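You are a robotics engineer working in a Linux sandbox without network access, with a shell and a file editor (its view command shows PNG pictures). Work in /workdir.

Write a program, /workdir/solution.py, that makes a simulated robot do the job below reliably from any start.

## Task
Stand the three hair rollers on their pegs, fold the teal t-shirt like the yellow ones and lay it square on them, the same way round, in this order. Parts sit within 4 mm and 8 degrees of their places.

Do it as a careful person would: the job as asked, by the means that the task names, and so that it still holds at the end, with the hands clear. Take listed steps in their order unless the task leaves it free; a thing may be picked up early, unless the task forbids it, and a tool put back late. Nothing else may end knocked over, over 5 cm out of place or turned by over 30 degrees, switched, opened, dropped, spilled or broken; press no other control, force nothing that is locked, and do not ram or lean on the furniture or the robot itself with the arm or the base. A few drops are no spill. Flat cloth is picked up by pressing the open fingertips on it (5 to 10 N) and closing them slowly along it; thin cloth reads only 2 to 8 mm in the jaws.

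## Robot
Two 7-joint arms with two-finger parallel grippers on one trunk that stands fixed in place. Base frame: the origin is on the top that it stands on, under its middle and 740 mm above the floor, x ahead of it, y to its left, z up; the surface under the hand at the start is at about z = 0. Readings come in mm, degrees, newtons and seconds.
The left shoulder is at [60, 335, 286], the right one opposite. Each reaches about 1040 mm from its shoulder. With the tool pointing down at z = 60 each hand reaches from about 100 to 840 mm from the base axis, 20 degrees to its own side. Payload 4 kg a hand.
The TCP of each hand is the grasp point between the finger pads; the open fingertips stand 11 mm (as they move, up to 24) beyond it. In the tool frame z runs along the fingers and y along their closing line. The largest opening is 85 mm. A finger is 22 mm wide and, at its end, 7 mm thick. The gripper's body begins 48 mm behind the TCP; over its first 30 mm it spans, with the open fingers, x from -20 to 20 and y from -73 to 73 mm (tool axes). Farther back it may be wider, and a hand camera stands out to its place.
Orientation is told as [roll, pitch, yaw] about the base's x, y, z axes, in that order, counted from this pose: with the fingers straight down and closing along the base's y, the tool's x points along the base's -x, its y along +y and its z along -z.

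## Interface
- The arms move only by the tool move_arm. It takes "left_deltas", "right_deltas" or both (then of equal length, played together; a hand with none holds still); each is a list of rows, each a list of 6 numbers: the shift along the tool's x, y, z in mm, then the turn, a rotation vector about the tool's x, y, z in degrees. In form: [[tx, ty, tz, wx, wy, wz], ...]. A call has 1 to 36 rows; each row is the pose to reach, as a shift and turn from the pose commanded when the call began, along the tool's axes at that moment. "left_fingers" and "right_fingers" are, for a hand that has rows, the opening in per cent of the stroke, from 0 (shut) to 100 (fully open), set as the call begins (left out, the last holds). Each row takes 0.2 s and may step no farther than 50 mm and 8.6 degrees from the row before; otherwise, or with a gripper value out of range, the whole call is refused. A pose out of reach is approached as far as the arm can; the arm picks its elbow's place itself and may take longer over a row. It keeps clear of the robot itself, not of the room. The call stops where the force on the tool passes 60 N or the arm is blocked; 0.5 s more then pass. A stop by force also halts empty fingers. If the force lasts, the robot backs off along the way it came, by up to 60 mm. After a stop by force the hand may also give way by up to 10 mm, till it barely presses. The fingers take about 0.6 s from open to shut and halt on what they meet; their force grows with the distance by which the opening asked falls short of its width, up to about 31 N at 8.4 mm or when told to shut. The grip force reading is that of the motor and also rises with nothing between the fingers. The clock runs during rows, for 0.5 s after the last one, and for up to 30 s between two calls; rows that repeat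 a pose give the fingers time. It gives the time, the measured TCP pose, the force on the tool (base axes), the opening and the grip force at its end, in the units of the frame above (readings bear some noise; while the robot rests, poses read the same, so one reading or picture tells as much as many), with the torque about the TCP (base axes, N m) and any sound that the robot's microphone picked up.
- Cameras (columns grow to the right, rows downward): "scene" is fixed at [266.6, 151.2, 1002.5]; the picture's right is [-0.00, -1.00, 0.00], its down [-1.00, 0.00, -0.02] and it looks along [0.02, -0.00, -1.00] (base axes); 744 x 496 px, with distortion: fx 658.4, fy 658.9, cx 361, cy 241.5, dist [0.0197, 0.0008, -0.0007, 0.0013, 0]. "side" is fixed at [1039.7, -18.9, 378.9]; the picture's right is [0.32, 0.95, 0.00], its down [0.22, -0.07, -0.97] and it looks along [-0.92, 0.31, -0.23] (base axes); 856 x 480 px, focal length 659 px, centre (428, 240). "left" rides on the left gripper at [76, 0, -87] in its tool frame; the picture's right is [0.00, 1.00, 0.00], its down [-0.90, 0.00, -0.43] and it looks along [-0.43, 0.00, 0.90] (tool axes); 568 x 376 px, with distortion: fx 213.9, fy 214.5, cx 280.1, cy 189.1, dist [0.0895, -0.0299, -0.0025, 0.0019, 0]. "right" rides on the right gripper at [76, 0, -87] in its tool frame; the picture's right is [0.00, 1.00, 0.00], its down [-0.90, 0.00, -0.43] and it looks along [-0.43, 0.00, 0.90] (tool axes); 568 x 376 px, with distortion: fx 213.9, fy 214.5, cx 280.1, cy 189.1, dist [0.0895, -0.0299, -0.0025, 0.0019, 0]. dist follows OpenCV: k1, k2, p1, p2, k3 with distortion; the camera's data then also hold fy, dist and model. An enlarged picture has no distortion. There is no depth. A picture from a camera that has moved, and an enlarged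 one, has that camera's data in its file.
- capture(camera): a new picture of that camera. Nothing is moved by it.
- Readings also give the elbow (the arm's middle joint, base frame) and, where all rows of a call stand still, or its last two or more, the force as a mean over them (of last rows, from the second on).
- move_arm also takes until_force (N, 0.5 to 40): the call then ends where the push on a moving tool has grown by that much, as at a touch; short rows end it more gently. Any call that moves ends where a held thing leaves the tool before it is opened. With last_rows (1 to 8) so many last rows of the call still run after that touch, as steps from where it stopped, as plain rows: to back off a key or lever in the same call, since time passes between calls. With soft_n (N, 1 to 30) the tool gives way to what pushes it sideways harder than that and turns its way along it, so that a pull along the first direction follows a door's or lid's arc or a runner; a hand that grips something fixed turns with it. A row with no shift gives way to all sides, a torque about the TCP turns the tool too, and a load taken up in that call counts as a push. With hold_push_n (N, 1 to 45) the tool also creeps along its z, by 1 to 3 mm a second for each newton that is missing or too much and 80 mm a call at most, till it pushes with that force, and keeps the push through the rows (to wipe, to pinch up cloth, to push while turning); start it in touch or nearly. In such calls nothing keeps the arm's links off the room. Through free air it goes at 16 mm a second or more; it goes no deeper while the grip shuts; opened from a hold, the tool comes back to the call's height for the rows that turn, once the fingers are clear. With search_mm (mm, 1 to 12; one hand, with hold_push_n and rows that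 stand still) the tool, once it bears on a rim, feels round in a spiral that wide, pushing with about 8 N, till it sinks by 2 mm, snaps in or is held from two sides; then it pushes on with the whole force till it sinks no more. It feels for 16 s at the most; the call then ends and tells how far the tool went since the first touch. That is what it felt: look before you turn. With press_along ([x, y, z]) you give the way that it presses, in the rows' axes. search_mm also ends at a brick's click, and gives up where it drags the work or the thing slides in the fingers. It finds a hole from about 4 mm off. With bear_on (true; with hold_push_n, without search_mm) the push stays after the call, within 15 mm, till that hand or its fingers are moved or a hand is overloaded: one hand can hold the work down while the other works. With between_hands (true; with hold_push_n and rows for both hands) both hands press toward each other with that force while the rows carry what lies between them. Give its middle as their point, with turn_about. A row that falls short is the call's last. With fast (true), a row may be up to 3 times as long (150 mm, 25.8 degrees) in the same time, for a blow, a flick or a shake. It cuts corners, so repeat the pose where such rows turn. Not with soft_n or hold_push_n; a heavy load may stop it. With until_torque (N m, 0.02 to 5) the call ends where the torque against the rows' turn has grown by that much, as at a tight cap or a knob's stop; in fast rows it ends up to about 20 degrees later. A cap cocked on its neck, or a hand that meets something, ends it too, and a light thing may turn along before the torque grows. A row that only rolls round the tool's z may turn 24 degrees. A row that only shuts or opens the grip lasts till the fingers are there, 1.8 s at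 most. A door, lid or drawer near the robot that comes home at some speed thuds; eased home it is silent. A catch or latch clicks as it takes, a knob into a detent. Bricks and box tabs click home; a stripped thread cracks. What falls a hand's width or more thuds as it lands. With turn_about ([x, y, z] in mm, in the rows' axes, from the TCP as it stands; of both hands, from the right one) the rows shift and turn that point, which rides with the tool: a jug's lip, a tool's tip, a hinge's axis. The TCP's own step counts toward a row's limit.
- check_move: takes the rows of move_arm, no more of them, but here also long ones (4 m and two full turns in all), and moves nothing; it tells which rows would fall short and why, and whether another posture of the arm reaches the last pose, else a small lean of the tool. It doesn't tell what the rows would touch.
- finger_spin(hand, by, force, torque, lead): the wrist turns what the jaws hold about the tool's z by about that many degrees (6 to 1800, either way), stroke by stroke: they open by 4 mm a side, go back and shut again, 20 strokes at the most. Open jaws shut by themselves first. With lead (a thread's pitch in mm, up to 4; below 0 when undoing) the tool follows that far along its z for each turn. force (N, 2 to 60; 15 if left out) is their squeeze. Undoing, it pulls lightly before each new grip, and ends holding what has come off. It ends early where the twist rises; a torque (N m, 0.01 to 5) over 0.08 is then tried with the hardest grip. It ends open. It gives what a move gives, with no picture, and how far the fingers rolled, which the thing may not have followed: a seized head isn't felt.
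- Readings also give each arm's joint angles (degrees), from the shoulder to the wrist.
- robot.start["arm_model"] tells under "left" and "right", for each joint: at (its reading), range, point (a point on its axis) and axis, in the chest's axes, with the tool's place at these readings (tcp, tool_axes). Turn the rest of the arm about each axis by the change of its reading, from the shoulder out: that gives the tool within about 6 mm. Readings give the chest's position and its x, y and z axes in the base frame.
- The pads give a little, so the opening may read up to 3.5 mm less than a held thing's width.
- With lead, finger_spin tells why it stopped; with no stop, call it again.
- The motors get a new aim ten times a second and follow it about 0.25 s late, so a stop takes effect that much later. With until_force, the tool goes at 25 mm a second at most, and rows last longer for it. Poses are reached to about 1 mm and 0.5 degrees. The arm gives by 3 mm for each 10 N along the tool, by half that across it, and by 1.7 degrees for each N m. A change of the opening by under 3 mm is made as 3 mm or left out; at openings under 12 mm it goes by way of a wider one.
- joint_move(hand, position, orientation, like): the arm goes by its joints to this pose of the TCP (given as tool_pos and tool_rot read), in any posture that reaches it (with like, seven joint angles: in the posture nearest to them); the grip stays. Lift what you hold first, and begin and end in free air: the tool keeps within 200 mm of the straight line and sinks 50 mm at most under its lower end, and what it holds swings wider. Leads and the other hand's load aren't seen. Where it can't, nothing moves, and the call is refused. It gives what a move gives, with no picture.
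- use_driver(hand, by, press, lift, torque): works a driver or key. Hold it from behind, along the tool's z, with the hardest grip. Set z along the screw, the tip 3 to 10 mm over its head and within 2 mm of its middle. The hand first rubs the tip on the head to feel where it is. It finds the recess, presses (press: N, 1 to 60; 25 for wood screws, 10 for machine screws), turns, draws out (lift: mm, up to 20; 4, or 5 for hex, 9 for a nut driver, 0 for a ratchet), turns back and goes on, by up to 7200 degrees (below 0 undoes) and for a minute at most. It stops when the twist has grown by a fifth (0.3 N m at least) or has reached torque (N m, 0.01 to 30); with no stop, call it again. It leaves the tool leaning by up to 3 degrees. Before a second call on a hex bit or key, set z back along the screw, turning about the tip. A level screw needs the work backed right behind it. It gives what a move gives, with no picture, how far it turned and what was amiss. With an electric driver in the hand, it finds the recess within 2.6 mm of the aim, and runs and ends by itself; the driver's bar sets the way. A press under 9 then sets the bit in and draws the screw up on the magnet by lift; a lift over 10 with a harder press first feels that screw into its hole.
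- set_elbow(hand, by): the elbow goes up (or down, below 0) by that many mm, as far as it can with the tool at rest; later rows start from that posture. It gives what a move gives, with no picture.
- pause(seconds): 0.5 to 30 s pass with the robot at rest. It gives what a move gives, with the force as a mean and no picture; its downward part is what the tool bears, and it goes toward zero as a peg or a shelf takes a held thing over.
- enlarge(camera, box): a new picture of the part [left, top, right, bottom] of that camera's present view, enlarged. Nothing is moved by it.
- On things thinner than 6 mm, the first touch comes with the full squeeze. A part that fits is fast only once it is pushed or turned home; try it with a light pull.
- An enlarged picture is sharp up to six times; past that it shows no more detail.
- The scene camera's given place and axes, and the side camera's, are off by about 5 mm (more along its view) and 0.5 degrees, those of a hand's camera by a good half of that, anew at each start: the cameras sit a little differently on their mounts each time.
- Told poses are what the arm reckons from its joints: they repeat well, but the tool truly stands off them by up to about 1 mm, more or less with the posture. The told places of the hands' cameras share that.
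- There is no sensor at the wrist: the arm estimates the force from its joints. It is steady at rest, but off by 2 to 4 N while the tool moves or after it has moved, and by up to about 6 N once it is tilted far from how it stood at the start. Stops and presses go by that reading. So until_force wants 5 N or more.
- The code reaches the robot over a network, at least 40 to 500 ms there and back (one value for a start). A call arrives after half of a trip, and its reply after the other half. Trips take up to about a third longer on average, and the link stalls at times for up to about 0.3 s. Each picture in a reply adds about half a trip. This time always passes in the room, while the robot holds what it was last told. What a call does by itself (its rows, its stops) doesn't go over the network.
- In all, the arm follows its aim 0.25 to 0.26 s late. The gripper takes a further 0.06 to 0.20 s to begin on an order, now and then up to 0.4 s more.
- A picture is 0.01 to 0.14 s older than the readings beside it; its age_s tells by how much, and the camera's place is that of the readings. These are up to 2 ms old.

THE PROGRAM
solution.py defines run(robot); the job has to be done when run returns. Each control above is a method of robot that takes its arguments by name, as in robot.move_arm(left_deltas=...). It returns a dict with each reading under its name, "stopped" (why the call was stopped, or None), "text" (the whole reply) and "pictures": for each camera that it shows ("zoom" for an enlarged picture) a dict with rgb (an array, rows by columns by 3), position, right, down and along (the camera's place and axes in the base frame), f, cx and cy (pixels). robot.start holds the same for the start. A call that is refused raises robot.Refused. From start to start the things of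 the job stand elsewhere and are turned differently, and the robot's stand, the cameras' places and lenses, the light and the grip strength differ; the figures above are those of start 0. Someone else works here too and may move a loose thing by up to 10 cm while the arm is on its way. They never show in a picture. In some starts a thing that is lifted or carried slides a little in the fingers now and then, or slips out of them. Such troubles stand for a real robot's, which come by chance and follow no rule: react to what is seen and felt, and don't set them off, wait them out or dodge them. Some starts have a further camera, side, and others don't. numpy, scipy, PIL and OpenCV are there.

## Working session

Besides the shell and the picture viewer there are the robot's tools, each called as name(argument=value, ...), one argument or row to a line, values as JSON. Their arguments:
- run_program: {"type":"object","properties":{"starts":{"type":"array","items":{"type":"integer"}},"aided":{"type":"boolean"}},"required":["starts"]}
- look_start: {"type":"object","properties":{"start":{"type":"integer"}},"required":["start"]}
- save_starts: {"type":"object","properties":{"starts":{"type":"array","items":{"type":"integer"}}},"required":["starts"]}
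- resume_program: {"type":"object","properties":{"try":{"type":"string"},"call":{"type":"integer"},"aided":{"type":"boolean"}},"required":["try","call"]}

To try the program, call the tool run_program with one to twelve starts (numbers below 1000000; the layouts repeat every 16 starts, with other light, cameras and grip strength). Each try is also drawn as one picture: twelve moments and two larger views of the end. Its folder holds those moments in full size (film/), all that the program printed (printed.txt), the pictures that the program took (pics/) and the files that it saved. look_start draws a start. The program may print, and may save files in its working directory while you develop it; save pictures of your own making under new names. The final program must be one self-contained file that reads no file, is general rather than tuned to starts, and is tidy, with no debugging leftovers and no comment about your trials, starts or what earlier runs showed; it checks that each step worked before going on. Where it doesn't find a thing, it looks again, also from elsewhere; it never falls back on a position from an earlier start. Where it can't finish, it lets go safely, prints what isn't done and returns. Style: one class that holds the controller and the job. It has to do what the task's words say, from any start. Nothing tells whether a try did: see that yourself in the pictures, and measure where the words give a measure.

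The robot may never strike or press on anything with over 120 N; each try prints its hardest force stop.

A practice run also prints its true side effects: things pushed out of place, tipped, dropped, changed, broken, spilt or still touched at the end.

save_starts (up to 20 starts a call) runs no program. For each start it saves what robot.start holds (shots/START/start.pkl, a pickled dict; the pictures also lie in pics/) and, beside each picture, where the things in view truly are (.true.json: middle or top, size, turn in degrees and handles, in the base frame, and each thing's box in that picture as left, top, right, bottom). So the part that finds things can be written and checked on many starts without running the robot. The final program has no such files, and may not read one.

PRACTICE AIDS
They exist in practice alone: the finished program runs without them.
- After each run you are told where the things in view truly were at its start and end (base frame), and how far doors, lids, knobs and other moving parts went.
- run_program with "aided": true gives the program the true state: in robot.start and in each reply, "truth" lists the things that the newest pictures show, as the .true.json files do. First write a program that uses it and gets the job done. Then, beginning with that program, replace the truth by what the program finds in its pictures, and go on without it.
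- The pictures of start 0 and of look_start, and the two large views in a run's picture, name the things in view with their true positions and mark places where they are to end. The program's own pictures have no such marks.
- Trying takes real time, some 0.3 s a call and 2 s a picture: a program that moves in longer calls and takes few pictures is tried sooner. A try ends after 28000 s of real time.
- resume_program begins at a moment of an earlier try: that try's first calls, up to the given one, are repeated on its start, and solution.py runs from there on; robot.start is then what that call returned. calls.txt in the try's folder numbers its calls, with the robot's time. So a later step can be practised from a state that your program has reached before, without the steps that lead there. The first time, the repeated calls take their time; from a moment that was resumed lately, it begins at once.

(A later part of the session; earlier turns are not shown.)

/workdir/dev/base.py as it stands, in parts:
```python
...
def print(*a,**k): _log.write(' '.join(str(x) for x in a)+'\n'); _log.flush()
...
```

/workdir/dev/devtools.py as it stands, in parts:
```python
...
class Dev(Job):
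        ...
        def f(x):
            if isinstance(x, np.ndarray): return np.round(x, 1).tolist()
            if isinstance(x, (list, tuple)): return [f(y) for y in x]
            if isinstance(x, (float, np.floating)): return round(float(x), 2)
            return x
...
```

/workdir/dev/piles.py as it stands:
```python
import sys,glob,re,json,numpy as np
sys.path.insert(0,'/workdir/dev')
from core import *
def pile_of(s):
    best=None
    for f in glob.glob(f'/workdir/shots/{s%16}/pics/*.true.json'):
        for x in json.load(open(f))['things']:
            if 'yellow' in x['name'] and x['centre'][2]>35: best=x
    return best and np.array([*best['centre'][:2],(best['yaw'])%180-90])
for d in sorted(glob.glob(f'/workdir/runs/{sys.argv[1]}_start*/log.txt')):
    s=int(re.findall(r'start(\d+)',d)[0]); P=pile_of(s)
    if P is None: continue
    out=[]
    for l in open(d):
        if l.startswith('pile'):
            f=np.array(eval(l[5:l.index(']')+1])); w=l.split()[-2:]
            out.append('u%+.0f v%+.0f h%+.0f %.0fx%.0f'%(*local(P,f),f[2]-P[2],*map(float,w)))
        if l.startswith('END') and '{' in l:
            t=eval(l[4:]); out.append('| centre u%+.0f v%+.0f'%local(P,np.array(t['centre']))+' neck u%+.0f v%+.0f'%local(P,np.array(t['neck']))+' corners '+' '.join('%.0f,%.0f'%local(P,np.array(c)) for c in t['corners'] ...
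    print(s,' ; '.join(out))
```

run_program(
  starts=[72,88,55,57,61,62,48,49,51,52,53,58],
  aided=true,
)

```text
start 72: the program ran to its end; ended at 377 s after 170 calls; force stops 0; side effects: none; picture: runs/026_start72/film.png
truly, at the start (base frame, mm): roller stand middle [241.0, -158.0, 39.0], turned -86.0 degrees; hair roller middle [115.0, -131.0, 39.0], turned -86.0 degrees; hair roller middle [87.0, -204.0, 39.0], turned -86.0 degrees; hair roller middle [40.0, -148.0, 39.0], turned -86.0 degrees; teal t-shirt middle [174.0, 143.0, 36.0], its own corners (two of the hem, then the upper outer ends) [[247.0, 139.0, 3.0], [162.0, 122.0, 20.0], [158.0, 244.0, 1.0], [228.0, 66.0, 1.0]], the middle of its top edge [81.0, 191.0, 3.0], 17% lying open
truly, at the end (base frame, mm): roller stand middle [241.0, -158.0, 39.0], turned -86.0 degrees; hair roller middle [186.0, -161.0, 59.0], turned -97.0 degrees; hair roller middle [241.0, -158.0, 59.0], turned -71.0 degrees; hair roller middle [295.0, -155.0, 59.0], turned -146.0 degrees; teal t-shirt middle [404.0, 117.0, 5.0], its own corners (two of the hem, then the upper outer ends) [[228.0, 372.0, 16.0], [507.0, 366.0, 5.0], [659.0, 0.0, 7.0], [416.0, 24.0, 14.0]], the middle of its top edge [393.0, -97.0, 2.0], 76% lying open; roller board middle [169.0, -162.0, 4.0], turned -86.0 degrees; folded yellow t-shirt middle [187.0, 540.0, 39.0], turned -73.0 degrees; folded yellow t-shirt middle [196.0, 553.0, 18.0], turned -75.0 degrees; linen board middle [191.0, 544.0, 4.0], turned -74.0 degrees
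dev limit

start 88: the program ran to its end; ended at 315 s after 184 calls; force stops 1, the hardest at 60 N; side effects: none; picture: runs/026_start88/film.png
truly, at the start (base frame, mm): roller stand middle [241.0, -157.0, 39.0], turned -86.0 degrees; hair roller middle [115.0, -130.0, 39.0], turned -86.0 degrees; hair roller middle [87.0, -203.0, 39.0], turned -86.0 degrees; hair roller middle [40.0, -148.0, 39.0], turned -86.0 degrees; teal t-shirt middle [174.0, 143.0, 36.0], its own corners (two of the hem, then the upper outer ends) [[247.0, 139.0, 3.0], [162.0, 122.0, 20.0], [158.0, 244.0, 1.0], [228.0, 66.0, 1.0]], the middle of its top edge [81.0, 191.0, 3.0], 17% lying open
truly, at the end (base frame, mm): roller stand middle [243.0, -152.0, 39.0], turned -85.0 degrees; hair roller middle [244.0, -152.0, 59.0], turned -106.0 degrees; hair roller middle [190.0, -157.0, 59.0], turned -70.0 degrees; hair roller middle [297.0, -147.0, 59.0], turned -144.0 degrees; teal t-shirt middle [461.0, -195.0, 38.0], its own corners (two of the hem, then the upper outer ends) [[421.0, -169.0, 6.0], [428.0, -135.0, 3.0], [461.0, -105.0, 1.0], [391.0, -193.0, 14.0]], the middle of its top edge [514.0, -156.0, 9.0], 14% lying open; roller board middle [171.0, -158.0, 4.0], turned -86.0 degrees
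the teal shirt is not folded on the pile

start 55: the program ran to its end; ended at 356 s after 172 calls; force stops 0; side effects: wrap tee is still touched; picture: runs/026_start55/film.png
truly, at the start (base frame, mm): roller stand middle [276.0, 382.0, 39.0], turned 98.0 degrees; hair roller middle [404.0, 364.0, 39.0], turned 98.0 degrees; hair roller middle [427.0, 439.0, 39.0], turned 98.0 degrees; hair roller middle [477.0, 388.0, 39.0], turned 98.0 degrees; teal t-shirt middle [326.0, 107.0, 36.0], its own corners (two of the hem, then the upper outer ends) [[253.0, 111.0, 3.0], [338.0, 128.0, 20.0], [342.0, 6.0, 1.0], [272.0, 184.0, 1.0]], the middle of its top edge [419.0, 59.0, 3.0], 17% lying open; roller board middle [348.0, 392.0, 4.0], turned 98.0 degrees; folded yellow t-shirt middle [377.0, -179.0, 39.0], turned 108.0 degrees; folded yellow t-shirt middle [367.0, -192.0, 18.0], turned 105.0 degrees; linen board middle [372.0, -183.0, 4.0], turned 106.0 degrees
truly, at the end (base frame, mm): roller stand middle [276.0, 382.0, 39.0], turned 98.0 degrees; hair roller middle [223.0, 375.0, 59.0], turned 127.0 degrees; hair roller middle [276.0, 383.0, 59.0], turned 94.0 degrees; hair roller middle [329.0, 389.0, 59.0], turned 102.0 degrees; teal t-shirt middle [262.0, 15.0, 33.0], its own corners (two of the hem, then the upper outer ends) [[374.0, 180.0, 2.0], [217.0, 307.0, 105.0], [359.0, 26.0, 19.0], [376.0, -164.0, 58.0]], the middle of its top edge [192.0, -182.0, 84.0], 46% lying open; roller board middle [348.0, 392.0, 4.0], turned 98.0 degrees; folded yellow t-shirt middle [377.0, -179.0, 39.0], turned 108.0 degrees; folded yellow t-shirt middle [367.0, -192.0, 18.0], turned 105.0 degrees; linen board middle [372.0, -183.0,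 4.0], turned 106.0 degrees
dev limit

start 57: the program ran to its end; ended at 350 s after 187 calls; force stops 0; side effects: none; picture: runs/026_start57/film.png
truly, at the start (base frame, mm): roller stand middle [239.0, 382.0, 39.0], turned 108.0 degrees; hair roller middle [368.0, 387.0, 39.0], turned 108.0 degrees; hair roller middle [377.0, 465.0, 39.0], turned 108.0 degrees; hair roller middle [436.0, 424.0, 39.0], turned 108.0 degrees; teal t-shirt middle [326.0, 107.0, 36.0], its own corners (two of the hem, then the upper outer ends) [[253.0, 111.0, 3.0], [338.0, 128.0, 20.0], [342.0, 6.0, 1.0], [272.0, 184.0, 1.0]], the middle of its top edge [419.0, 59.0, 3.0], 17% lying open; folded yellow t-shirt middle [333.0, -184.0, 39.0], turned 112.0 degrees; folded yellow t-shirt middle [325.0, -195.0, 18.0], turned 109.0 degrees; linen board middle [329.0, -189.0, 4.0], turned 111.0 degrees; roller board middle [307.0, 404.0, 4.0], turned 108.0 degrees
truly, at the end (base frame, mm): roller stand middle [239.0, 382.0, 39.0], turned 108.0 degrees; hair roller middle [188.0, 364.0, 59.0], turned 122.0 degrees; hair roller middle [240.0, 382.0, 59.0], turned 101.0 degrees; hair roller middle [290.0, 398.0, 59.0], turned 111.0 degrees; teal t-shirt middle [334.0, -187.0, 64.0], its own corners (two of the hem, then the upper outer ends) [[255.0, -270.0, 54.0], [237.0, -190.0, 56.0], [274.0, -237.0, 57.0], [252.0, -194.0, 67.0]], the middle of its top edge [219.0, -220.0, 48.0], 27% lying open; folded yellow t-shirt middle [333.0, -184.0, 39.0], turned 112.0 degrees; folded yellow t-shirt middle [325.0, -195.0, 18.0], turned 109.0 degrees; linen board middle [329.0, -189.0, 4.0], turned 111.0 degrees; roller board middle [307.0, 404.0, 4.0], turned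 108.0 degrees
dev limit

start 61: the program ran to its end; ended at 352 s after 176 calls; force stops 0; side effects: none; picture: runs/026_start61/film.png
truly, at the start (base frame, mm): roller stand middle [292.0, 404.0, 39.0], turned 101.0 degrees; hair roller middle [420.0, 393.0, 39.0], turned 101.0 degrees; hair roller middle [439.0, 469.0, 39.0], turned 101.0 degrees; hair roller middle [493.0, 421.0, 39.0], turned 101.0 degrees; teal t-shirt middle [326.0, 107.0, 36.0], its own corners (two of the hem, then the upper outer ends) [[253.0, 111.0, 3.0], [338.0, 128.0, 20.0], [342.0, 6.0, 1.0], [272.0, 184.0, 1.0]], the middle of its top edge [419.0, 59.0, 3.0], 17% lying open; roller board middle [363.0, 418.0, 4.0], turned 101.0 degrees; folded yellow t-shirt middle [329.0, -271.0, 39.0], turned 118.0 degrees
truly, at the end (base frame, mm): roller stand middle [292.0, 404.0, 39.0], turned 101.0 degrees; hair roller middle [239.0, 393.0, 59.0], turned 130.0 degrees; hair roller middle [293.0, 403.0, 59.0], turned 98.0 degrees; hair roller middle [346.0, 415.0, 59.0], turned 105.0 degrees; teal t-shirt middle [327.0, -270.0, 64.0], its own corners (two of the hem, then the upper outer ends) [[245.0, -375.0, 49.0], [226.0, -284.0, 58.0], [307.0, -307.0, 58.0], [255.0, -248.0, 78.0]], the middle of its top edge [219.0, -314.0, 50.0], 26% lying open; folded yellow t-shirt middle [329.0, -271.0, 39.0], turned 118.0 degrees; folded yellow t-shirt middle [322.0, -279.0, 18.0], turned 116.0 degrees; linen board middle [325.0, -276.0, 4.0], turned 117.0 degrees; roller board middle [363.0, 418.0, 4.0], turned 101.0 degrees

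start 62: the program ran to its end; ended at 361 s after 168 calls; force stops 0; side effects: wrap tee is still touched; picture: runs/026_start62/film.png
truly, at the start (base frame, mm): roller stand middle [236.0, 394.0, 39.0], turned 94.0 degrees; hair roller middle [362.0, 368.0, 39.0], turned 94.0 degrees; hair roller middle [390.0, 441.0, 39.0], turned 94.0 degrees; hair roller middle [437.0, 386.0, 39.0], turned 94.0 degrees; teal t-shirt middle [326.0, 107.0, 36.0], its own corners (two of the hem, then the upper outer ends) [[253.0, 111.0, 3.0], [338.0, 128.0, 20.0], [342.0, 6.0, 1.0], [272.0, 184.0, 1.0]], the middle of its top edge [419.0, 59.0, 3.0], 17% lying open; roller board middle [308.0, 399.0, 4.0], turned 94.0 degrees; folded yellow t-shirt middle [330.0, -197.0, 39.0], turned 110.0 degrees; folded yellow t-shirt middle [321.0, -209.0, 18.0], turned 107.0 degrees; linen board middle [325.0, -201.0, 4.0], turned 108.0 degrees
truly, at the end (base frame, mm): roller stand middle [236.0, 394.0, 39.0], turned 94.0 degrees; hair roller middle [182.0, 390.0, 59.0], turned 132.0 degrees; hair roller middle [237.0, 394.0, 59.0], turned 96.0 degrees; hair roller middle [290.0, 397.0, 59.0], turned 101.0 degrees; teal t-shirt middle [336.0, 97.0, 8.0], its own corners (two of the hem, then the upper outer ends) [[577.0, 105.0, -15.0], [573.0, 143.0, -28.0], [253.0, -10.0, 4.0], [192.0, 143.0, 8.0]], the middle of its top edge [115.0, 81.0, 2.0], 45% lying open; folded yellow t-shirt middle [330.0, -197.0, 39.0], turned 110.0 degrees; folded yellow t-shirt middle [321.0, -209.0, 18.0], turned 107.0 degrees; linen board middle [325.0, -201.0, 4.0], turned 108.0 degrees; roller board middle [308.0, 399.0, 4.0], turned 94.0 degrees
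dev limit

start 48: the program ran to its end; ended at 279 s after 161 calls; force stops 0; side effects: none; picture: runs/026_start48/film.png
truly, at the start (base frame, mm): roller stand middle [284.0, 369.0, 39.0], turned 103.0 degrees; hair roller middle [413.0, 363.0, 39.0], turned 103.0 degrees; hair roller middle [429.0, 440.0, 39.0], turned 103.0 degrees; hair roller middle [484.0, 393.0, 39.0], turned 103.0 degrees; teal t-shirt middle [335.0, 81.0, 35.0], its own corners (two of the hem, then the upper outer ends) [[360.0, 21.0, 1.0], [313.0, 72.0, 1.0], [347.0, 187.0, 2.0], [375.0, 105.0, 1.0]], the middle of its top edge [356.0, 96.0, 78.0], 17% lying open; roller board middle [354.0, 386.0, 4.0], turned 103.0 degrees; folded yellow t-shirt middle [375.0, -175.0, 39.0], turned 73.0 degrees; folded yellow t-shirt middle [365.0, -175.0, 18.0], turned 70.0 degrees; linen board middle [369.0, -176.0, 4.0], turned 72.0 degrees
truly, at the end (base frame, mm): roller stand middle [284.0, 369.0, 39.0], turned 103.0 degrees; hair roller middle [230.0, 357.0, 59.0], turned 117.0 degrees; hair roller middle [283.0, 368.0, 59.0], turned 95.0 degrees; hair roller middle [336.0, 381.0, 59.0], turned 105.0 degrees; teal t-shirt middle [380.0, -170.0, 66.0], its own corners (two of the hem, then the upper outer ends) [[237.0, -214.0, 46.0], [322.0, -104.0, 69.0], [314.0, -170.0, 58.0], [328.0, -109.0, 77.0]], the middle of its top edge [279.0, -124.0, 52.0], 27% lying open; folded yellow t-shirt middle [375.0, -175.0, 39.0], turned 73.0 degrees; folded yellow t-shirt middle [365.0, -175.0, 18.0], turned 70.0 degrees; linen board middle [369.0, -176.0, 4.0], turned 72.0 degrees; roller board middle [354.0, 385.0, 4.0], turned 103.0 degrees

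start 49: the program ran to its end; ended at 337 s after 163 calls; force stops 0; side effects: none; picture: runs/026_start49/film.png
truly, at the start (base frame, mm): roller stand middle [256.0, 392.0, 39.0], turned 95.0 degrees; hair roller middle [383.0, 367.0, 39.0], turned 95.0 degrees; hair roller middle [410.0, 441.0, 39.0], turned 95.0 degrees; hair roller middle [458.0, 387.0, 39.0], turned 95.0 degrees; teal t-shirt middle [318.0, 93.0, 36.0], its own corners (two of the hem, then the upper outer ends) [[391.0, 89.0, 3.0], [306.0, 72.0, 20.0], [303.0, 194.0, 1.0], [372.0, 16.0, 1.0]], the middle of its top edge [225.0, 141.0, 3.0], 16% lying open; roller board middle [328.0, 398.0, 4.0], turned 95.0 degrees; folded yellow t-shirt middle [334.0, -246.0, 39.0], turned 99.0 degrees
truly, at the end (base frame, mm): roller stand middle [257.0, 392.0, 39.0], turned 95.0 degrees; hair roller middle [203.0, 388.0, 59.0], turned 131.0 degrees; hair roller middle [311.0, 396.0, 59.0], turned 92.0 degrees; hair roller middle [257.0, 392.0, 59.0], turned 103.0 degrees; teal t-shirt middle [332.0, -247.0, 65.0], its own corners (two of the hem, then the upper outer ends) [[228.0, -317.0, 50.0], [257.0, -214.0, 64.0], [269.0, -254.0, 65.0], [266.0, -205.0, 78.0]], the middle of its top edge [210.0, -272.0, 43.0], 27% lying open; folded yellow t-shirt middle [334.0, -246.0, 39.0], turned 99.0 degrees; folded yellow t-shirt middle [322.0, -259.0, 18.0], turned 97.0 degrees; linen board middle [329.0, -250.0, 4.0], turned 98.0 degrees; roller board middle [328.0, 398.0, 4.0], turned 95.0 degrees

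start 51: the program ran to its end; ended at 315 s after 173 calls; force stops 0; side effects: none; picture: runs/026_start51/film.png
truly, at the start (base frame, mm): roller stand middle [297.0, 423.0, 39.0], turned 93.0 degrees; hair roller middle [423.0, 396.0, 39.0], turned 93.0 degrees; hair roller middle [452.0, 468.0, 39.0], turned 93.0 degrees; hair roller middle [498.0, 413.0, 39.0], turned 93.0 degrees; teal t-shirt middle [309.0, 119.0, 35.0], its own corners (two of the hem, then the upper outer ends) [[284.0, 179.0, 1.0], [331.0, 128.0, 1.0], [297.0, 13.0, 2.0], [269.0, 94.0, 1.0]], the middle of its top edge [288.0, 104.0, 78.0], 17% lying open; roller board middle [369.0, 427.0, 4.0], turned 93.0 degrees; folded yellow t-shirt middle [337.0, -259.0, 39.0], turned 79.0 degrees; folded yellow t-shirt middle [327.0, -255.0, 18.0], turned 76.0 degrees; linen board middle [331.0, -260.0, 4.0], turned 78.0 degrees
truly, at the end (base frame, mm): roller stand middle [297.0, 423.0, 39.0], turned 93.0 degrees; hair roller middle [244.0, 421.0, 59.0], turned 95.0 degrees; hair roller middle [297.0, 424.0, 59.0], turned 99.0 degrees; hair roller middle [351.0, 426.0, 59.0], turned 100.0 degrees; teal t-shirt middle [340.0, -260.0, 63.0], its own corners (two of the hem, then the upper outer ends) [[219.0, -315.0, 51.0], [272.0, -192.0, 56.0], [270.0, -258.0, 56.0], [286.0, -202.0, 73.0]], the middle of its top edge [217.0, -236.0, 49.0], 28% lying open; folded yellow t-shirt middle [338.0, -259.0, 39.0], turned 79.0 degrees; folded yellow t-shirt middle [329.0, -255.0, 18.0], turned 76.0 degrees; linen board middle [331.0, -260.0, 4.0], turned 78.0 degrees; roller board middle [369.0, 427.0, 4.0], turned 93.0 degrees

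start 52: the program ran to its end; ended at 356 s after 172 calls; force stops 0; side effects: none; picture: runs/026_start52/film.png
truly, at the start (base frame, mm): roller stand middle [258.0, 442.0, 39.0], turned 93.0 degrees; hair roller middle [383.0, 413.0, 39.0], turned 93.0 degrees; hair roller middle [413.0, 486.0, 39.0], turned 93.0 degrees; hair roller middle [458.0, 430.0, 39.0], turned 93.0 degrees; teal t-shirt middle [335.0, 81.0, 35.0], its own corners (two of the hem, then the upper outer ends) [[360.0, 21.0, 1.0], [313.0, 72.0, 1.0], [347.0, 187.0, 2.0], [375.0, 105.0, 1.0]], the middle of its top edge [356.0, 96.0, 78.0], 17% lying open; roller board middle [330.0, 446.0, 4.0], turned 93.0 degrees; folded yellow t-shirt middle [370.0, -210.0, 39.0], turned 107.0 degrees; folded yellow t-shirt middle [361.0, -223.0, 18.0], turned 105.0 degrees; linen board middle [366.0, -214.0, 4.0], turned 106.0 degrees
truly, at the end (base frame, mm): roller stand middle [258.0, 442.0, 39.0], turned 93.0 degrees; hair roller middle [203.0, 440.0, 59.0], turned 88.0 degrees; hair roller middle [312.0, 445.0, 59.0], turned 94.0 degrees; hair roller middle [258.0, 443.0, 59.0], turned 108.0 degrees; teal t-shirt middle [338.0, 110.0, 6.0], its own corners (two of the hem, then the upper outer ends) [[570.0, 72.0, -7.0], [547.0, 198.0, 12.0], [217.0, 106.0, 9.0], [246.0, -25.0, 19.0]], the middle of its top edge [121.0, 91.0, 2.0], 72% lying open; folded yellow t-shirt middle [370.0, -210.0, 39.0], turned 107.0 degrees; folded yellow t-shirt middle [361.0, -223.0, 18.0], turned 105.0 degrees; linen board middle [366.0, -214.0, 4.0], turned 106.0 degrees
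dev limit

start 53: the program ran to its end; ended at 312 s after 161 calls; force stops 0; side effects: none; picture: runs/026_start53/film.png
truly, at the start (base frame, mm): roller stand middle [241.0, 437.0, 39.0], turned 80.0 degrees; hair roller middle [357.0, 382.0, 39.0], turned 80.0 degrees; hair roller middle [402.0, 446.0, 39.0], turned 80.0 degrees; hair roller middle [434.0, 382.0, 39.0], turned 80.0 degrees; teal t-shirt middle [309.0, 119.0, 35.0], its own corners (two of the hem, then the upper outer ends) [[284.0, 179.0, 1.0], [331.0, 128.0, 1.0], [297.0, 13.0, 2.0], [269.0, 94.0, 1.0]], the middle of its top edge [288.0, 104.0, 78.0], 17% lying open; folded yellow t-shirt middle [323.0, -187.0, 39.0], turned 82.0 degrees; roller board middle [312.0, 425.0, 4.0], turned 80.0 degrees; folded yellow t-shirt middle [314.0, -183.0, 18.0], turned 80.0 degrees; linen board middle [318.0, -189.0, 4.0], turned 81.0 degrees
truly, at the end (base frame, mm): roller stand middle [241.0, 437.0, 39.0], turned 80.0 degrees; hair roller middle [187.0, 446.0, 59.0], turned 92.0 degrees; hair roller middle [241.0, 437.0, 59.0], turned 103.0 degrees; hair roller middle [294.0, 429.0, 59.0], turned 95.0 degrees; teal t-shirt middle [319.0, -184.0, 63.0], its own corners (two of the hem, then the upper outer ends) [[196.0, -212.0, 45.0], [240.0, -109.0, 56.0], [257.0, -188.0, 61.0], [265.0, -134.0, 78.0]], the middle of its top edge [203.0, -166.0, 47.0], 27% lying open; folded yellow t-shirt middle [324.0, -187.0, 39.0], turned 82.0 degrees; folded yellow t-shirt middle [314.0, -183.0, 18.0], turned 80.0 degrees; linen board middle [318.0, -189.0, 4.0], turned 81.0 degrees; roller board middle [312.0, 425.0, 4.0], turned 80.0 degrees

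start 58: the program ran to its end; ended at 387 s after 193 calls; force stops 0; side effects: wraps tipped; wraps on the floor; picture: runs/026_start58/film.png
truly, at the start (base frame, mm): roller stand middle [295.0, 416.0, 39.0], turned 97.0 degrees; hair roller middle [422.0, 395.0, 39.0], turned 97.0 degrees; hair roller middle [447.0, 469.0, 39.0], turned 97.0 degrees; hair roller middle [496.0, 417.0, 39.0], turned 97.0 degrees; teal t-shirt middle [335.0, 81.0, 35.0], its own corners (two of the hem, then the upper outer ends) [[360.0, 21.0, 1.0], [313.0, 72.0, 1.0], [347.0, 187.0, 2.0], [375.0, 105.0, 1.0]], the middle of its top edge [356.0, 96.0, 78.0], 17% lying open; folded yellow t-shirt middle [379.0, -227.0, 39.0], turned 81.0 degrees; folded yellow t-shirt middle [369.0, -222.0, 18.0], turned 78.0 degrees; linen board middle [373.0, -228.0, 4.0], turned 80.0 degrees; roller board middle [367.0, 424.0, 4.0], turned 97.0 degrees
truly, at the end (base frame, mm): roller stand middle [295.0, 416.0, 39.0], turned 97.0 degrees; hair roller middle [241.0, 409.0, 59.0], turned 129.0 degrees; hair roller middle [296.0, 416.0, 59.0], turned 97.0 degrees; hair roller middle [349.0, 422.0, 59.0], turned 103.0 degrees; teal t-shirt middle [380.0, -229.0, 46.0], its own corners (two of the hem, then the upper outer ends) [[278.0, -247.0, 30.0], [310.0, -179.0, 37.0], [304.0, -214.0, 39.0], [321.0, -168.0, 57.0]], the middle of its top edge [257.0, -207.0, 28.0], 27% lying open; folded yellow t-shirt middle [369.0, -222.0, 18.0], turned 78.0 degrees; linen board middle [373.0, -228.0, 4.0], turned 80.0 degrees; roller board middle [367.0, 424.0, 4.0], turned 97.0 degrees
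```

```bash
cd /workdir; python3 dev/brief.py 026; python3 dev/final.py 026; python3 dev/piles.py 026
```

```text
s48(L0) reset|ROLLERS 78|560|l=hem1(36)r=slv1(22)|v4 tr 4.5/10.1|404|v5 5.0/4.2/392|0.8B-31|400|v6 4.2/1.2/425|4.6F-3|415|4.5F-4|v7 STRIP w174 l455 cr6 off6 fr4.5|final [[-103.4, -109.2], [96.6, 113.9]] 4.64|END t=270|final [[-103.3, -109.2], [98.7, 113.6]] 4.89|PAT {'name': 'teal t-shirt', 'centre': [380.0, -170.0, 66.0], 'corners': [[517.0, -127.0, 
s49(L1) reset|ROLLERS 97|560|l=hem1(27)r=slv1(27)|v4 tr 1.9/11.8|422|v5 2.9/1.9/445|0.7B3|408|v6 4.0/1.4/448|5.9F-1|429|2.8F-1|v7 STRIP w174 l464 cr6 off2 fr2.8|final [[-112.4, -121.8], [100.0, 111.7]] 4.64|END t=320|final [[-112.1, -122.3], [99.9, 111.1]] 4.67|PAT {'name': 'teal t-shirt', 'centre': [332.0, -247.0, 65.0], 'corners': [[453.0, -315.0, 
s51(L3) ROLLERS 70|560|l=slv2(17)r=hem2(32)|v4 tr 9.5/3.4|557|l=hem1(32)r=slv1(24)|v6 tr 4.1/11.1|422|v7 2.8/2.5/426|1.4B0|401|reset|v8 2.7/1.9/448|4.8F-0|432|3.6F1|v9 STRIP w178 l462 cr6 off0 fr3.6|final [[-111.8, -120.5], [102.2, 118.0]] 4.35|END t=314
s52(L4) reset|ROLLERS 84|522|l=slv2(30)r=slv1(31)|v5 tr 9.7/4.9|550|l=slv2(30)r=hem2(81)|v7 tr 10.4/4.7|560|l=hem1(32)r=slv1(20)|v9 tr 5.8/11.8|560|l=hem1(35)r=slv1(29)|v11 tr 2.7/10.9|422|v12 2.6/6.8/398|1.3B-2|371|FAILED dev limit t=356
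s53(L5) reset|ROLLERS 88|560|l=hem1(29)r=slv1(29)|v4 tr 2.9/11.2|422|v5 4.0/1.8/449|0.7B3|420|v6 2.3/1.9/446|5.3F1|429|3.3F2|v7 STRIP w180 l467 cr5 off2 fr3.3|final [[-108.1, -124.1], [103.4, 108.3]] 4.3|END t=300|final [[-108.2, -120.7], [104.4, 108.1]] 4.89|PAT {'name': 'teal t-shirt', 'centre': [319.0, -184.0, 63.0], 'corners': [[441.0, -111.0, 
s55(L7) reset|ROLLERS 83|560|l=slv2(20)r=hem2(40)|v4 tr 9.6/5.6|560|l=hem1(19)r=slv1(63)|v6 tr 6.1/11.8|547|l=hem1(21)r=neck(114)|v8 tr 7.3/12.1|492|l=hem2(153)r=slv2(43)|496|l=hem2(146)r=slv2(38)|552|l=hem2(27)r=neck(52)|FAILED dev limit t=356
s57(L9) reset|ROLLERS 79|537|l=slv2(25)r=hem2(47)|v4 tr 7.4/7.5|508|l=hem1(25)r=slv1(119)|v6 tr 8.0/10.4|560|l=hem1(25)r=slv1(29)|v8 tr 4.2/11.1|422|v9 3.3/1.4/442|0.9B2|422|v10 3.4/2.2/452|5.5F-3|424|4.6F-2|v11 STRIP w179 l458 cr5 off5 fr4.6|FAILED dev limit t=350
s58(L10) reset|ROLLERS 94|SOUND#75|560|l=hem1(26)r=slv1(31)|v4 tr 3.2/11.2|422|v5 2.5/5.9/387|0.9B1|337|v6 3.5/4.0/407|5.1F-1|364|v7 2.5/1.6/438|0.6B5|403|v8 2.5/1.5/443|5.7F-3|428|3.5F-2|v9 STRIP w173 l464 cr7 off2 fr3.5|final [[-95.4, -111.2], [97.3, 113.3]] 5.49|END t=375|final [[-95.5, -111.0], [97.0, 113.4]] 5.81|PAT {'name': 'teal t-shirt', 'centre': [380.0, -229.0, 46.0], 'corners': [[504.0, -166.0, 
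s61(L13) reset|ROLLERS 87|560|l=slv2(31)r=hem2(41)|v5 tr 10.8/2.9|546|l=hem1(29)r=slv1(14)|v7 tr 3.8/11.7|422|v8 2.6/1.1/448|1.3B3|403|v9 2.5/1.6/451|5.3F-3|428|3.0F-1|v10 STRIP w178 l467 cr5 off6 fr3.0|final [[-100.5, -124.0], [92.9, 113.4]] 4.85|END t=351
s62(L14) reset|ROLLERS 89|560|l=slv2(31)r=hem2(36)|v4 tr 10.8/5.7|560|l=slv1(35)r=hem1(26)|v6 tr 10.1/5.4|553|l=hem2(30)r=slv2(44)|v8 tr 5.8/11.2|560|l=hem2(29)r=slv2(36)|v10 tr 4.8/11.4|422|v11 2.3/1.3/444|3.8F-5|425|FAILED dev limit t=361
s72(L8) reset|STOP#3|ROLLERS 105|REACH#77|LOST the hands did not get to the shirt t=144|reset|541|l=neck(39)r=hem1(32)|v6 tr 10.7/6.0|560|l=slv2(31)r=hem2(15)|v8 tr 9.4/2.8|560|l=hem1(21)r=slv1(25)|v10 tr 4.6/11.5|422|v11 2.5/1.8/442|1.6B2|FAILED dev limit t=377
s88(L8) STOP#4|REACH#10|ROLLERS 106|REACH#80|LOST the hands did not get to the shirt t=144|STOP#82|REACH#83|FAILED the teal shirt is not folded on the pile t=315
48 u [-104.  -93.   95.  105.] v [-113. -101.  113.  122.] fill 0.87
49 u [-113.  -99.   97.  109.] v [-131. -115.  107.  114.] fill 0.84
51 u [-113.  -97.  100.  114.] v [-126. -111.  116.  125.] fill 0.85
53 u [-105.  -93.  103.  116.] v [-132. -118.  104.  111.] fill 0.87
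58 u [-99. -92.  90. 101.] v [-121. -109.  107.  115.] fill 0.89
61 u [-99. -90.  92. 100.] v [-129. -112.  112.  121.] fill 0.89
48 u+2 v+3 h-3 195x217 ; u+2 v+3 h-3 195x217 ; | centre u+5 v+4 neck u+20 v-105 corners 87,122 110,-107 -103,-109 -93,96 hem -77,-120 51,-70
49 u+3 v+2 h-1 201x222 ; u+3 v+2 h-2 202x222 ; | centre u-1 v-2 neck u-6 v-126 corners -87,107 89,103 84,-119 -99,-114 hem -54,-115 44,-69
51 u+5 v+2 h-2 199x222 ; u+5 v+2 h-2 199x222 ; | centre u-0 v+3 neck u-0 v-122 corners 96,116 91,-121 -111,-107 -91,107 hem -77,-105 53,-77
52 u+2 v+6 h-3 199x221 ; u+2 v+6 h-1 200x221
53 u+5 v-0 h-2 199x223 ; u+5 v-0 h-2 200x223 ; | centre u+2 v-4 neck u+5 v-121 corners 92,106 93,-117 -107,-114 -94,103 hem -42,-122 69,-91
55 u-4 v+10 h-1 202x223
57 u+4 v+5 h-2 200x220 ; u+4 v+4 h-2 200x220
58 u+2 v-0 h-2 198x220 ; u-2 v-3 h-4 187x209 ; | centre u-2 v+1 neck u+1 v-124 corners 80,114 80,-117 -100,-117 -103,102 hem -36,-97 37,-76
61 u+3 v+3 h-2 199x220 ; u+3 v+3 h-2 201x220 ; u+3 v+3 h-2 201x220 ; | centre u+2 v-1 neck u+14 v-117 corners -88,100 88,118 90,-122 -97,-112 hem -52,-123 37,-97
62 u+4 v-2 h-2 196x216
```

View /tmp/b.png

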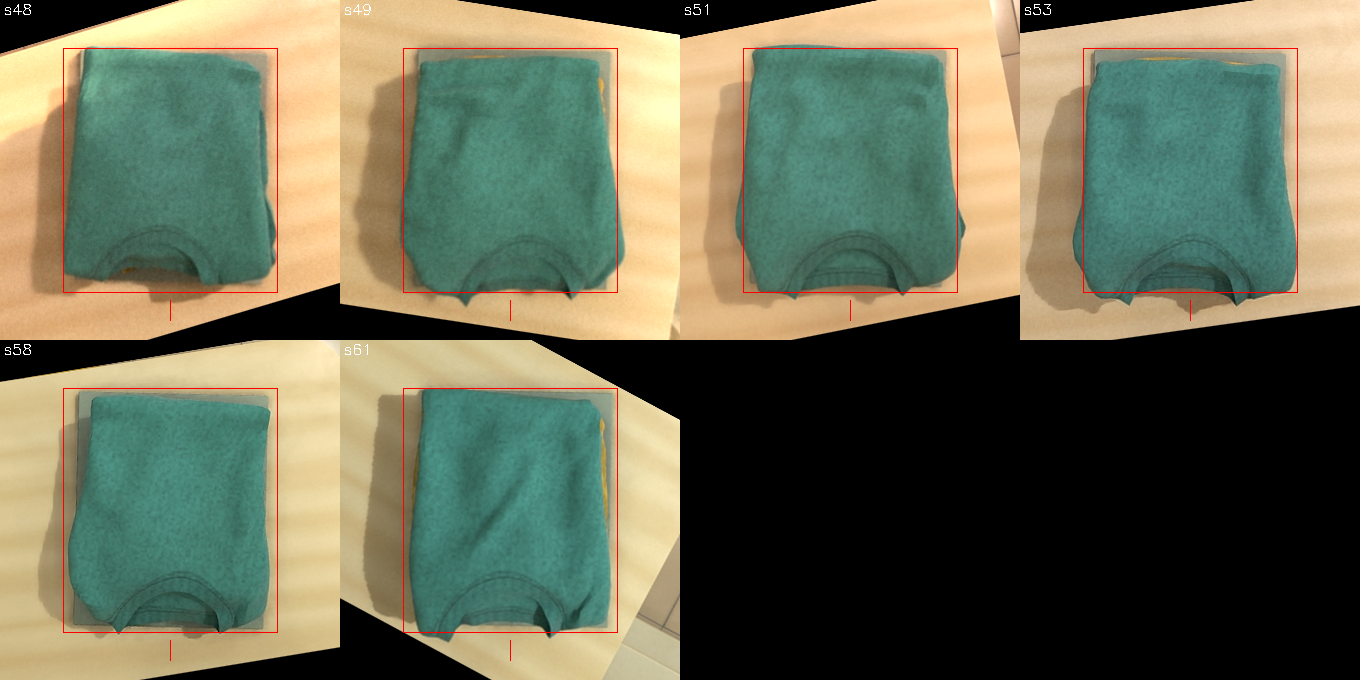

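```bash
cd /workdir; grep -n -E "^#(6[0-9]|7[0-9]) " runs/026_start58/log.txt | cut -c1-260; grep -E "^(END|PAT)" runs/026_start*/log.txt | sed -E "s/'corners.*'top_z'/top/; s/'own_c.*lies_open'/open/" | cut -c1-200
```

```text
79:#60 capture left [[360, 21, 1], [313, 72, 1], [347, 187, 2], [375, 105, 1]] [356, 96, 78] 0.17
80:#61 move n=5 t=107.1 dt=2.5 real=3 L 214,81,290 F2,1,1 w84.7 E160,333 J4,14,-67,103,12,79,-73 R 360,-300,380 F-0,1,-1 w85.3 E102,-325 J15,6,10,88,-1,97,-4 
81:#62 capture left [[360, 21, 1], [313, 72, 1], [347, 187, 2], [375, 105, 1]] [356, 96, 78] 0.17
82:#63 move n=6 t=111.2 dt=4.1 real=5 L 451,488,400 F2,-0,2 w84.7 E139,475 J-58,24,-60,71,21,96,3 
83:#64 move n=7 t=113.6 dt=2.4 real=3 R 322,179,49 F-0,0,-1 w37.7 E266,-69 J53,52,-19,77,18,53,36 
84:#65 move n=2 t=114.8 dt=1.2 real=14 R 323,180,26 F-1,0,7 w37.7 E270,-61 J53,54,-18,77,19,51,36 
85:#66 move n=3 t=116.2 dt=1.4 real=27 R 323,180,29 F-1,-1,4 w5.4 E269,-61 J53,54,-18,77,19,51,36 
86:#67 move n=10 t=119.9 dt=3.7 real=84 L 450,490,400 F2,-0,0 w84.7 E139,475 J-59,24,-60,71,21,96,4 R 411,251,668 F-0,-1,-1 w4.8 E153,-215 J53,21,-12,40,8,63,-3 
87:#68 move n=7 t=123.6 dt=3.7 real=55 R 409,250,669 F0,-0,-1 w4.8 E154,-215 J53,21,-12,39,8,63,-3 
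88:#69 move n=16 t=128.4 dt=4.8 real=79 L 440,231,340 F2,0,1 w84.7 E181,405 J-28,20,-61,86,18,84,-33 R 320,-220,309 F1,1,-0 w4.8 E100,-319 J24,6,1,101,-0,84,1 
89:#70 capture left [[398, 93, 2], [344, -110, 9], [331, -232, 269], [277, 93, 1]] [275, -162, 65] 0.28
91:#71 move n=7 t=131.3 dt=2.9 real=33 L 388,73,49 F1,0,1 w38.1 E408,341 J-0,57,-64,110,62,58,17 
92:#72 move n=2 t=132.5 dt=1.2 real=18 L 388,73,25 F2,-0,5 w38.1 E416,334 J1,59,-61,111,66,55,15 
93:#73 move n=3 t=134.7 dt=2.2 real=32 L 389,72,27 F3,0,2 w3.1 E416,333 J1,58,-61,110,65,55,15 
94:#74 move n=6 t=137.5 dt=2.8 real=48 L 450,319,401 F0,1,1 w3.1 E224,520 J-46,37,-97,76,39,105,70 R 420,29,400 F0,0,-0 w4.8 E211,-200 J42,28,-5,52,3,100,-26 
95:#75 move n=4 t=140.5 dt=3.0 real=51 R 420,30,402 F1,2,-0 w70.0 E211,-199 J42,28,-5,52,3,100,-26  heard: thud
96:#76 move n=10 t=143.6 dt=3.1 real=44 L 454,-96,671 F3,0,1 w3.1 E202,340 J0,21,-84,53,44,72,28 R 360,-300,380 F1,-0,-0 w85.3 E100,-325 J14,5,10,88,-1,96,-4 
97:#77 move n=7 t=146.3 dt=2.7 real=24 L 454,-95,671 F3,1,-1 w3.1 E201,340 J0,20,-84,53,44,72,28 
98:#78 move n=17 t=151.3 dt=5.0 real=50 L 491,440,310 F2,-0,1 w3.1 E207,575 J-57,44,-86,81,43,94,71 R 420,-11,340 F-1,0,-1 w85.3 E194,-227 J39,24,-3,70,1,86,-43 
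99:#79 capture right [[487, 463, 296], [497, 362, 2], [495, 19, 8], [415, 223, 5]] [483, 124, 3] 0.27
runs/026_start48/log.txt:END {'name': 'teal t-shirt', 'centre': [380.0, -171.0, 67.0], top: 92.0, open: 0.27, 'neck': [281.0, -125.0, 52.0]}
runs/026_start48/log.txt:PAT {'name': 'teal t-shirt', 'centre': [380.0, -170.0, 66.0], top: 90.0, open: 0.27, 'neck': [279.0, -124.0, 52.0]}
runs/026_start49/log.txt:END {'name': 'teal t-shirt', 'centre': [332.0, -247.0, 66.0], top: 91.0, open: 0.26, 'neck': [211.0, -272.0, 44.0]}
runs/026_start49/log.txt:PAT {'name': 'teal t-shirt', 'centre': [332.0, -247.0, 65.0], top: 90.0, open: 0.27, 'neck': [210.0, -272.0, 43.0]}
runs/026_start51/log.txt:END {'name': 'teal t-shirt', 'centre': [340.0, -260.0, 63.0], top: 86.0, open: 0.28, 'neck': [217.0, -236.0, 49.0]}
runs/026_start53/log.txt:END {'name': 'teal t-shirt', 'centre': [319.0, -184.0, 64.0], top: 93.0, open: 0.27, 'neck': [204.0, -165.0, 48.0]}
runs/026_start53/log.txt:PAT {'name': 'teal t-shirt', 'centre': [319.0, -184.0, 63.0], top: 86.0, open: 0.27, 'neck': [203.0, -166.0, 47.0]}
runs/026_start58/log.txt:END {'name': 'teal t-shirt', 'centre': [380.0, -229.0, 46.0], top: 71.0, open: 0.27, 'neck': [257.0, -207.0, 28.0]}
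runs/026_start58/log.txt:PAT {'name': 'teal t-shirt', 'centre': [380.0, -229.0, 46.0], top: 71.0, open: 0.27, 'neck': [257.0, -207.0, 28.0]}
runs/026_start61/log.txt:END {'name': 'teal t-shirt', 'centre': [327.0, -270.0, 64.0], top: 86.0, open: 0.26, 'neck': [219.0, -314.0, 50.0]}
```

View /workdir/runs/026_start58/film.png

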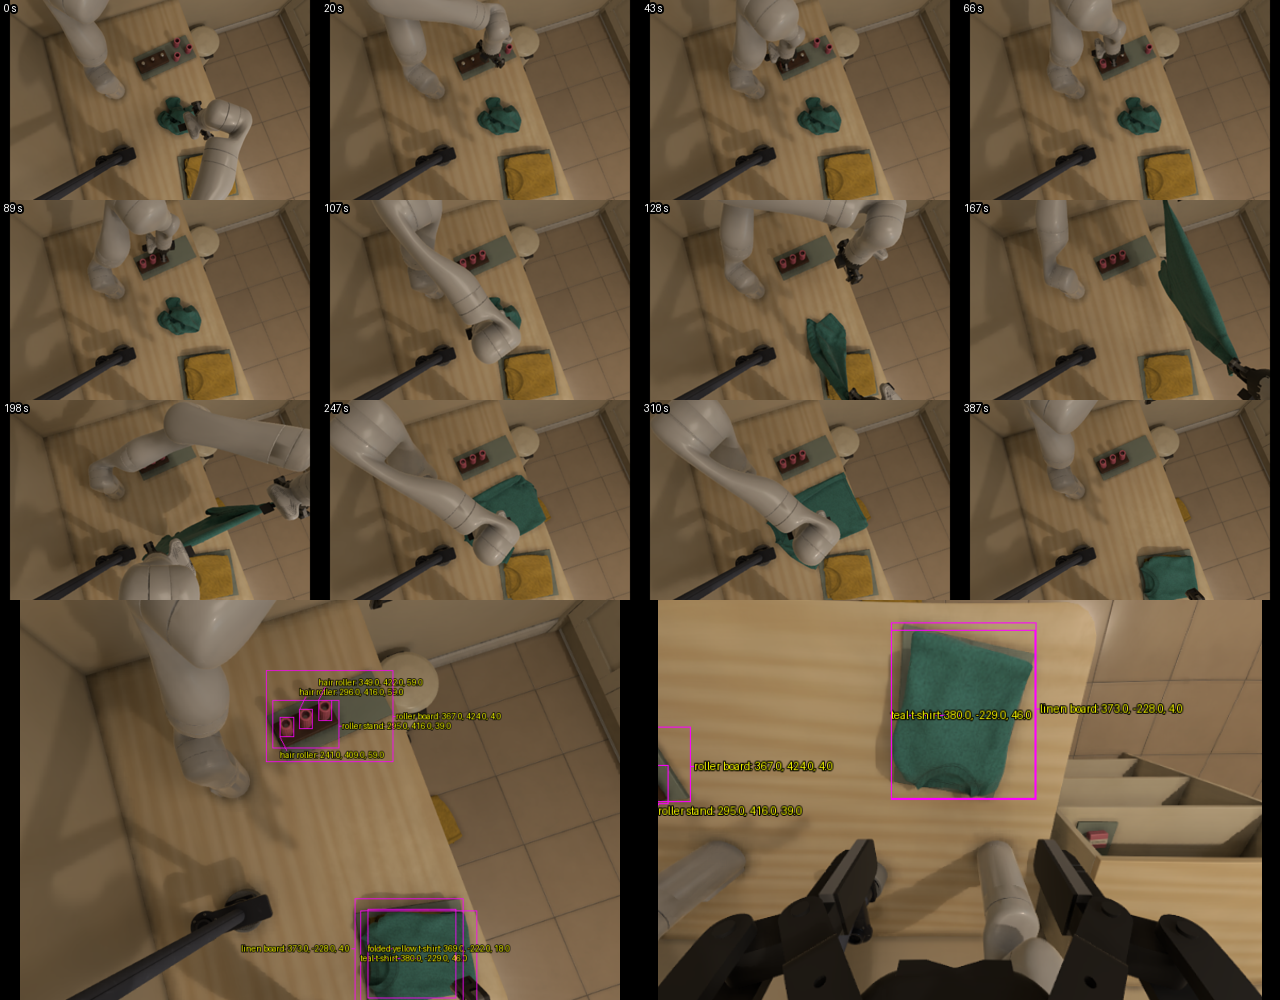

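```bash
cd /workdir; ls runs/026_start58/pics | head -80 | tr '\n' ' '; ls runs/026_start58/film; python3 - <<'E'
from PIL import Image
import glob
fs=[f for f in sorted(glob.glob('/workdir/runs/026_start58/pics/*.png'))]
print([f.split('/')[-1] for f in fs])
E
```

```text
000_left.json 000_left.png 000_right.json 000_right.png 000_scene.json 000_scene.png 000_side.json 000_side.png 001_scene.json 001_scene.png 005_left.json 005_left.png 007_left.json 007_left.png 012_left.json 012_left.png 016_left.json 016_left.png 023_left.json 023_left.png 031_left.json 031_left.png 035_left.json 035_left.png 043_left.json 043_left.png 051_left.json 051_left.png 053_left.json 053_left.png 061_left.json 061_left.png 069_left.json 069_left.png 070_scene.json 070_scene.png 072_right.json 072_right.png 073_zoom.json 073_zoom.png 077_left.json 077_left.png 080_left.json 080_left.png 091_left.json 091_left.png 102_right.json 102_right.png 110_scene.json 110_scene.png 116_right.json 116_right.png 126_side.json 126_side.png 132_left.json 132_left.png 134_left.json 134_left.png 135_zoom.json 135_zoom.png 145_side.json 145_side.png 150_left.json 150_left.png 153_left.json 153_left.png 154_zoom.json 154_zoom.png 163_side.json 163_side.png 169_left.json 169_left.png 171_left.json 171_left.png 172_zoom.json 172_zoom.png 181_side.json 181_side.png 186_left.json 186_left.png 00_0s.png
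01_20s.png
02_43s.png
03_66s.png
04_89s.png
05_107s.png
06_128s.png
07_167s.png
08_198s.png
09_247s.png
10_310s.png
11_387s.png
['000_left.png', '000_right.png', '000_scene.png', '000_side.png', '001_scene.png', '005_left.png', '007_left.png', '012_left.png', '016_left.png', '023_left.png', '031_left.png', '035_left.png', '043_left.png', '051_left.png', '053_left.png', '061_left.png', '069_left.png', '070_scene.png', '072_right.png', '073_zoom.png', '077_left.png', '080_left.png', '091_left.png', '102_right.png', '110_scene.png', '116_right.png', '126_side.png', '132_left.png', '134_left.png', '135_zoom.png', '145_side.png', '150_left.png', '153_left.png', '154_zoom.png', '163_side.png', '169_left.png', '171_left.png', '172_zoom.png', '181_side.png', '186_left.png', '189_left.png', '190_zoom.png', '204_left.png', '206_left.png', '207_side.png', '208_zoom.png', '211_right.png', '216_side.png', '224_right.png', '225_zoom.png', '226_side.png', '230_right.png', '231_zoom.png', '232_side.png']
```

```bash
cd /workdir; python3 - <<'E'
from PIL import Image
d='/workdir/runs/026_start58/'
fs=[d+'film/06_128s.png',d+'pics/091_left.png',d+'pics/126_side.png',d+'pics/000_side.png']
o=Image.new('RGB',(1640,1000))
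for k,f in enumerate(fs): o.paste(Image.open(f),((k%2)*860,(k//2)*500))
o.save('/tmp/a.png')
E
sed -n 1,3p runs/026_start58/calls.txt; grep -n -i -E "^ *(8[5-9]|9[0-9]|10[0-2])\b" runs/026_start58/calls.txt | cut -c1-150
```

```text
1 0.2 s capture
2 8.3 s joint_move
3 10.2 s move_arm
85:85 167.7 s capture
86:86 172.4 s move_arm
87:87 174.7 s move_arm
88:88 177.1 s move_arm
89:89 179.9 s move_arm
90:90 180.3 s capture
91:91 183.9 s move_arm
92:92 185.1 s move_arm
93:93 187.0 s move_arm
94:94 190.0 s move_arm
95:95 192.8 s move_arm
96:96 197.7 s move_arm
97:97 199.9 s move_arm
98:98 200.2 s capture
99:99 205.4 s move_arm
100:100 208.2 s move_arm
101:101 210.1 s move_arm
102:102 213.8 s move_arm
```

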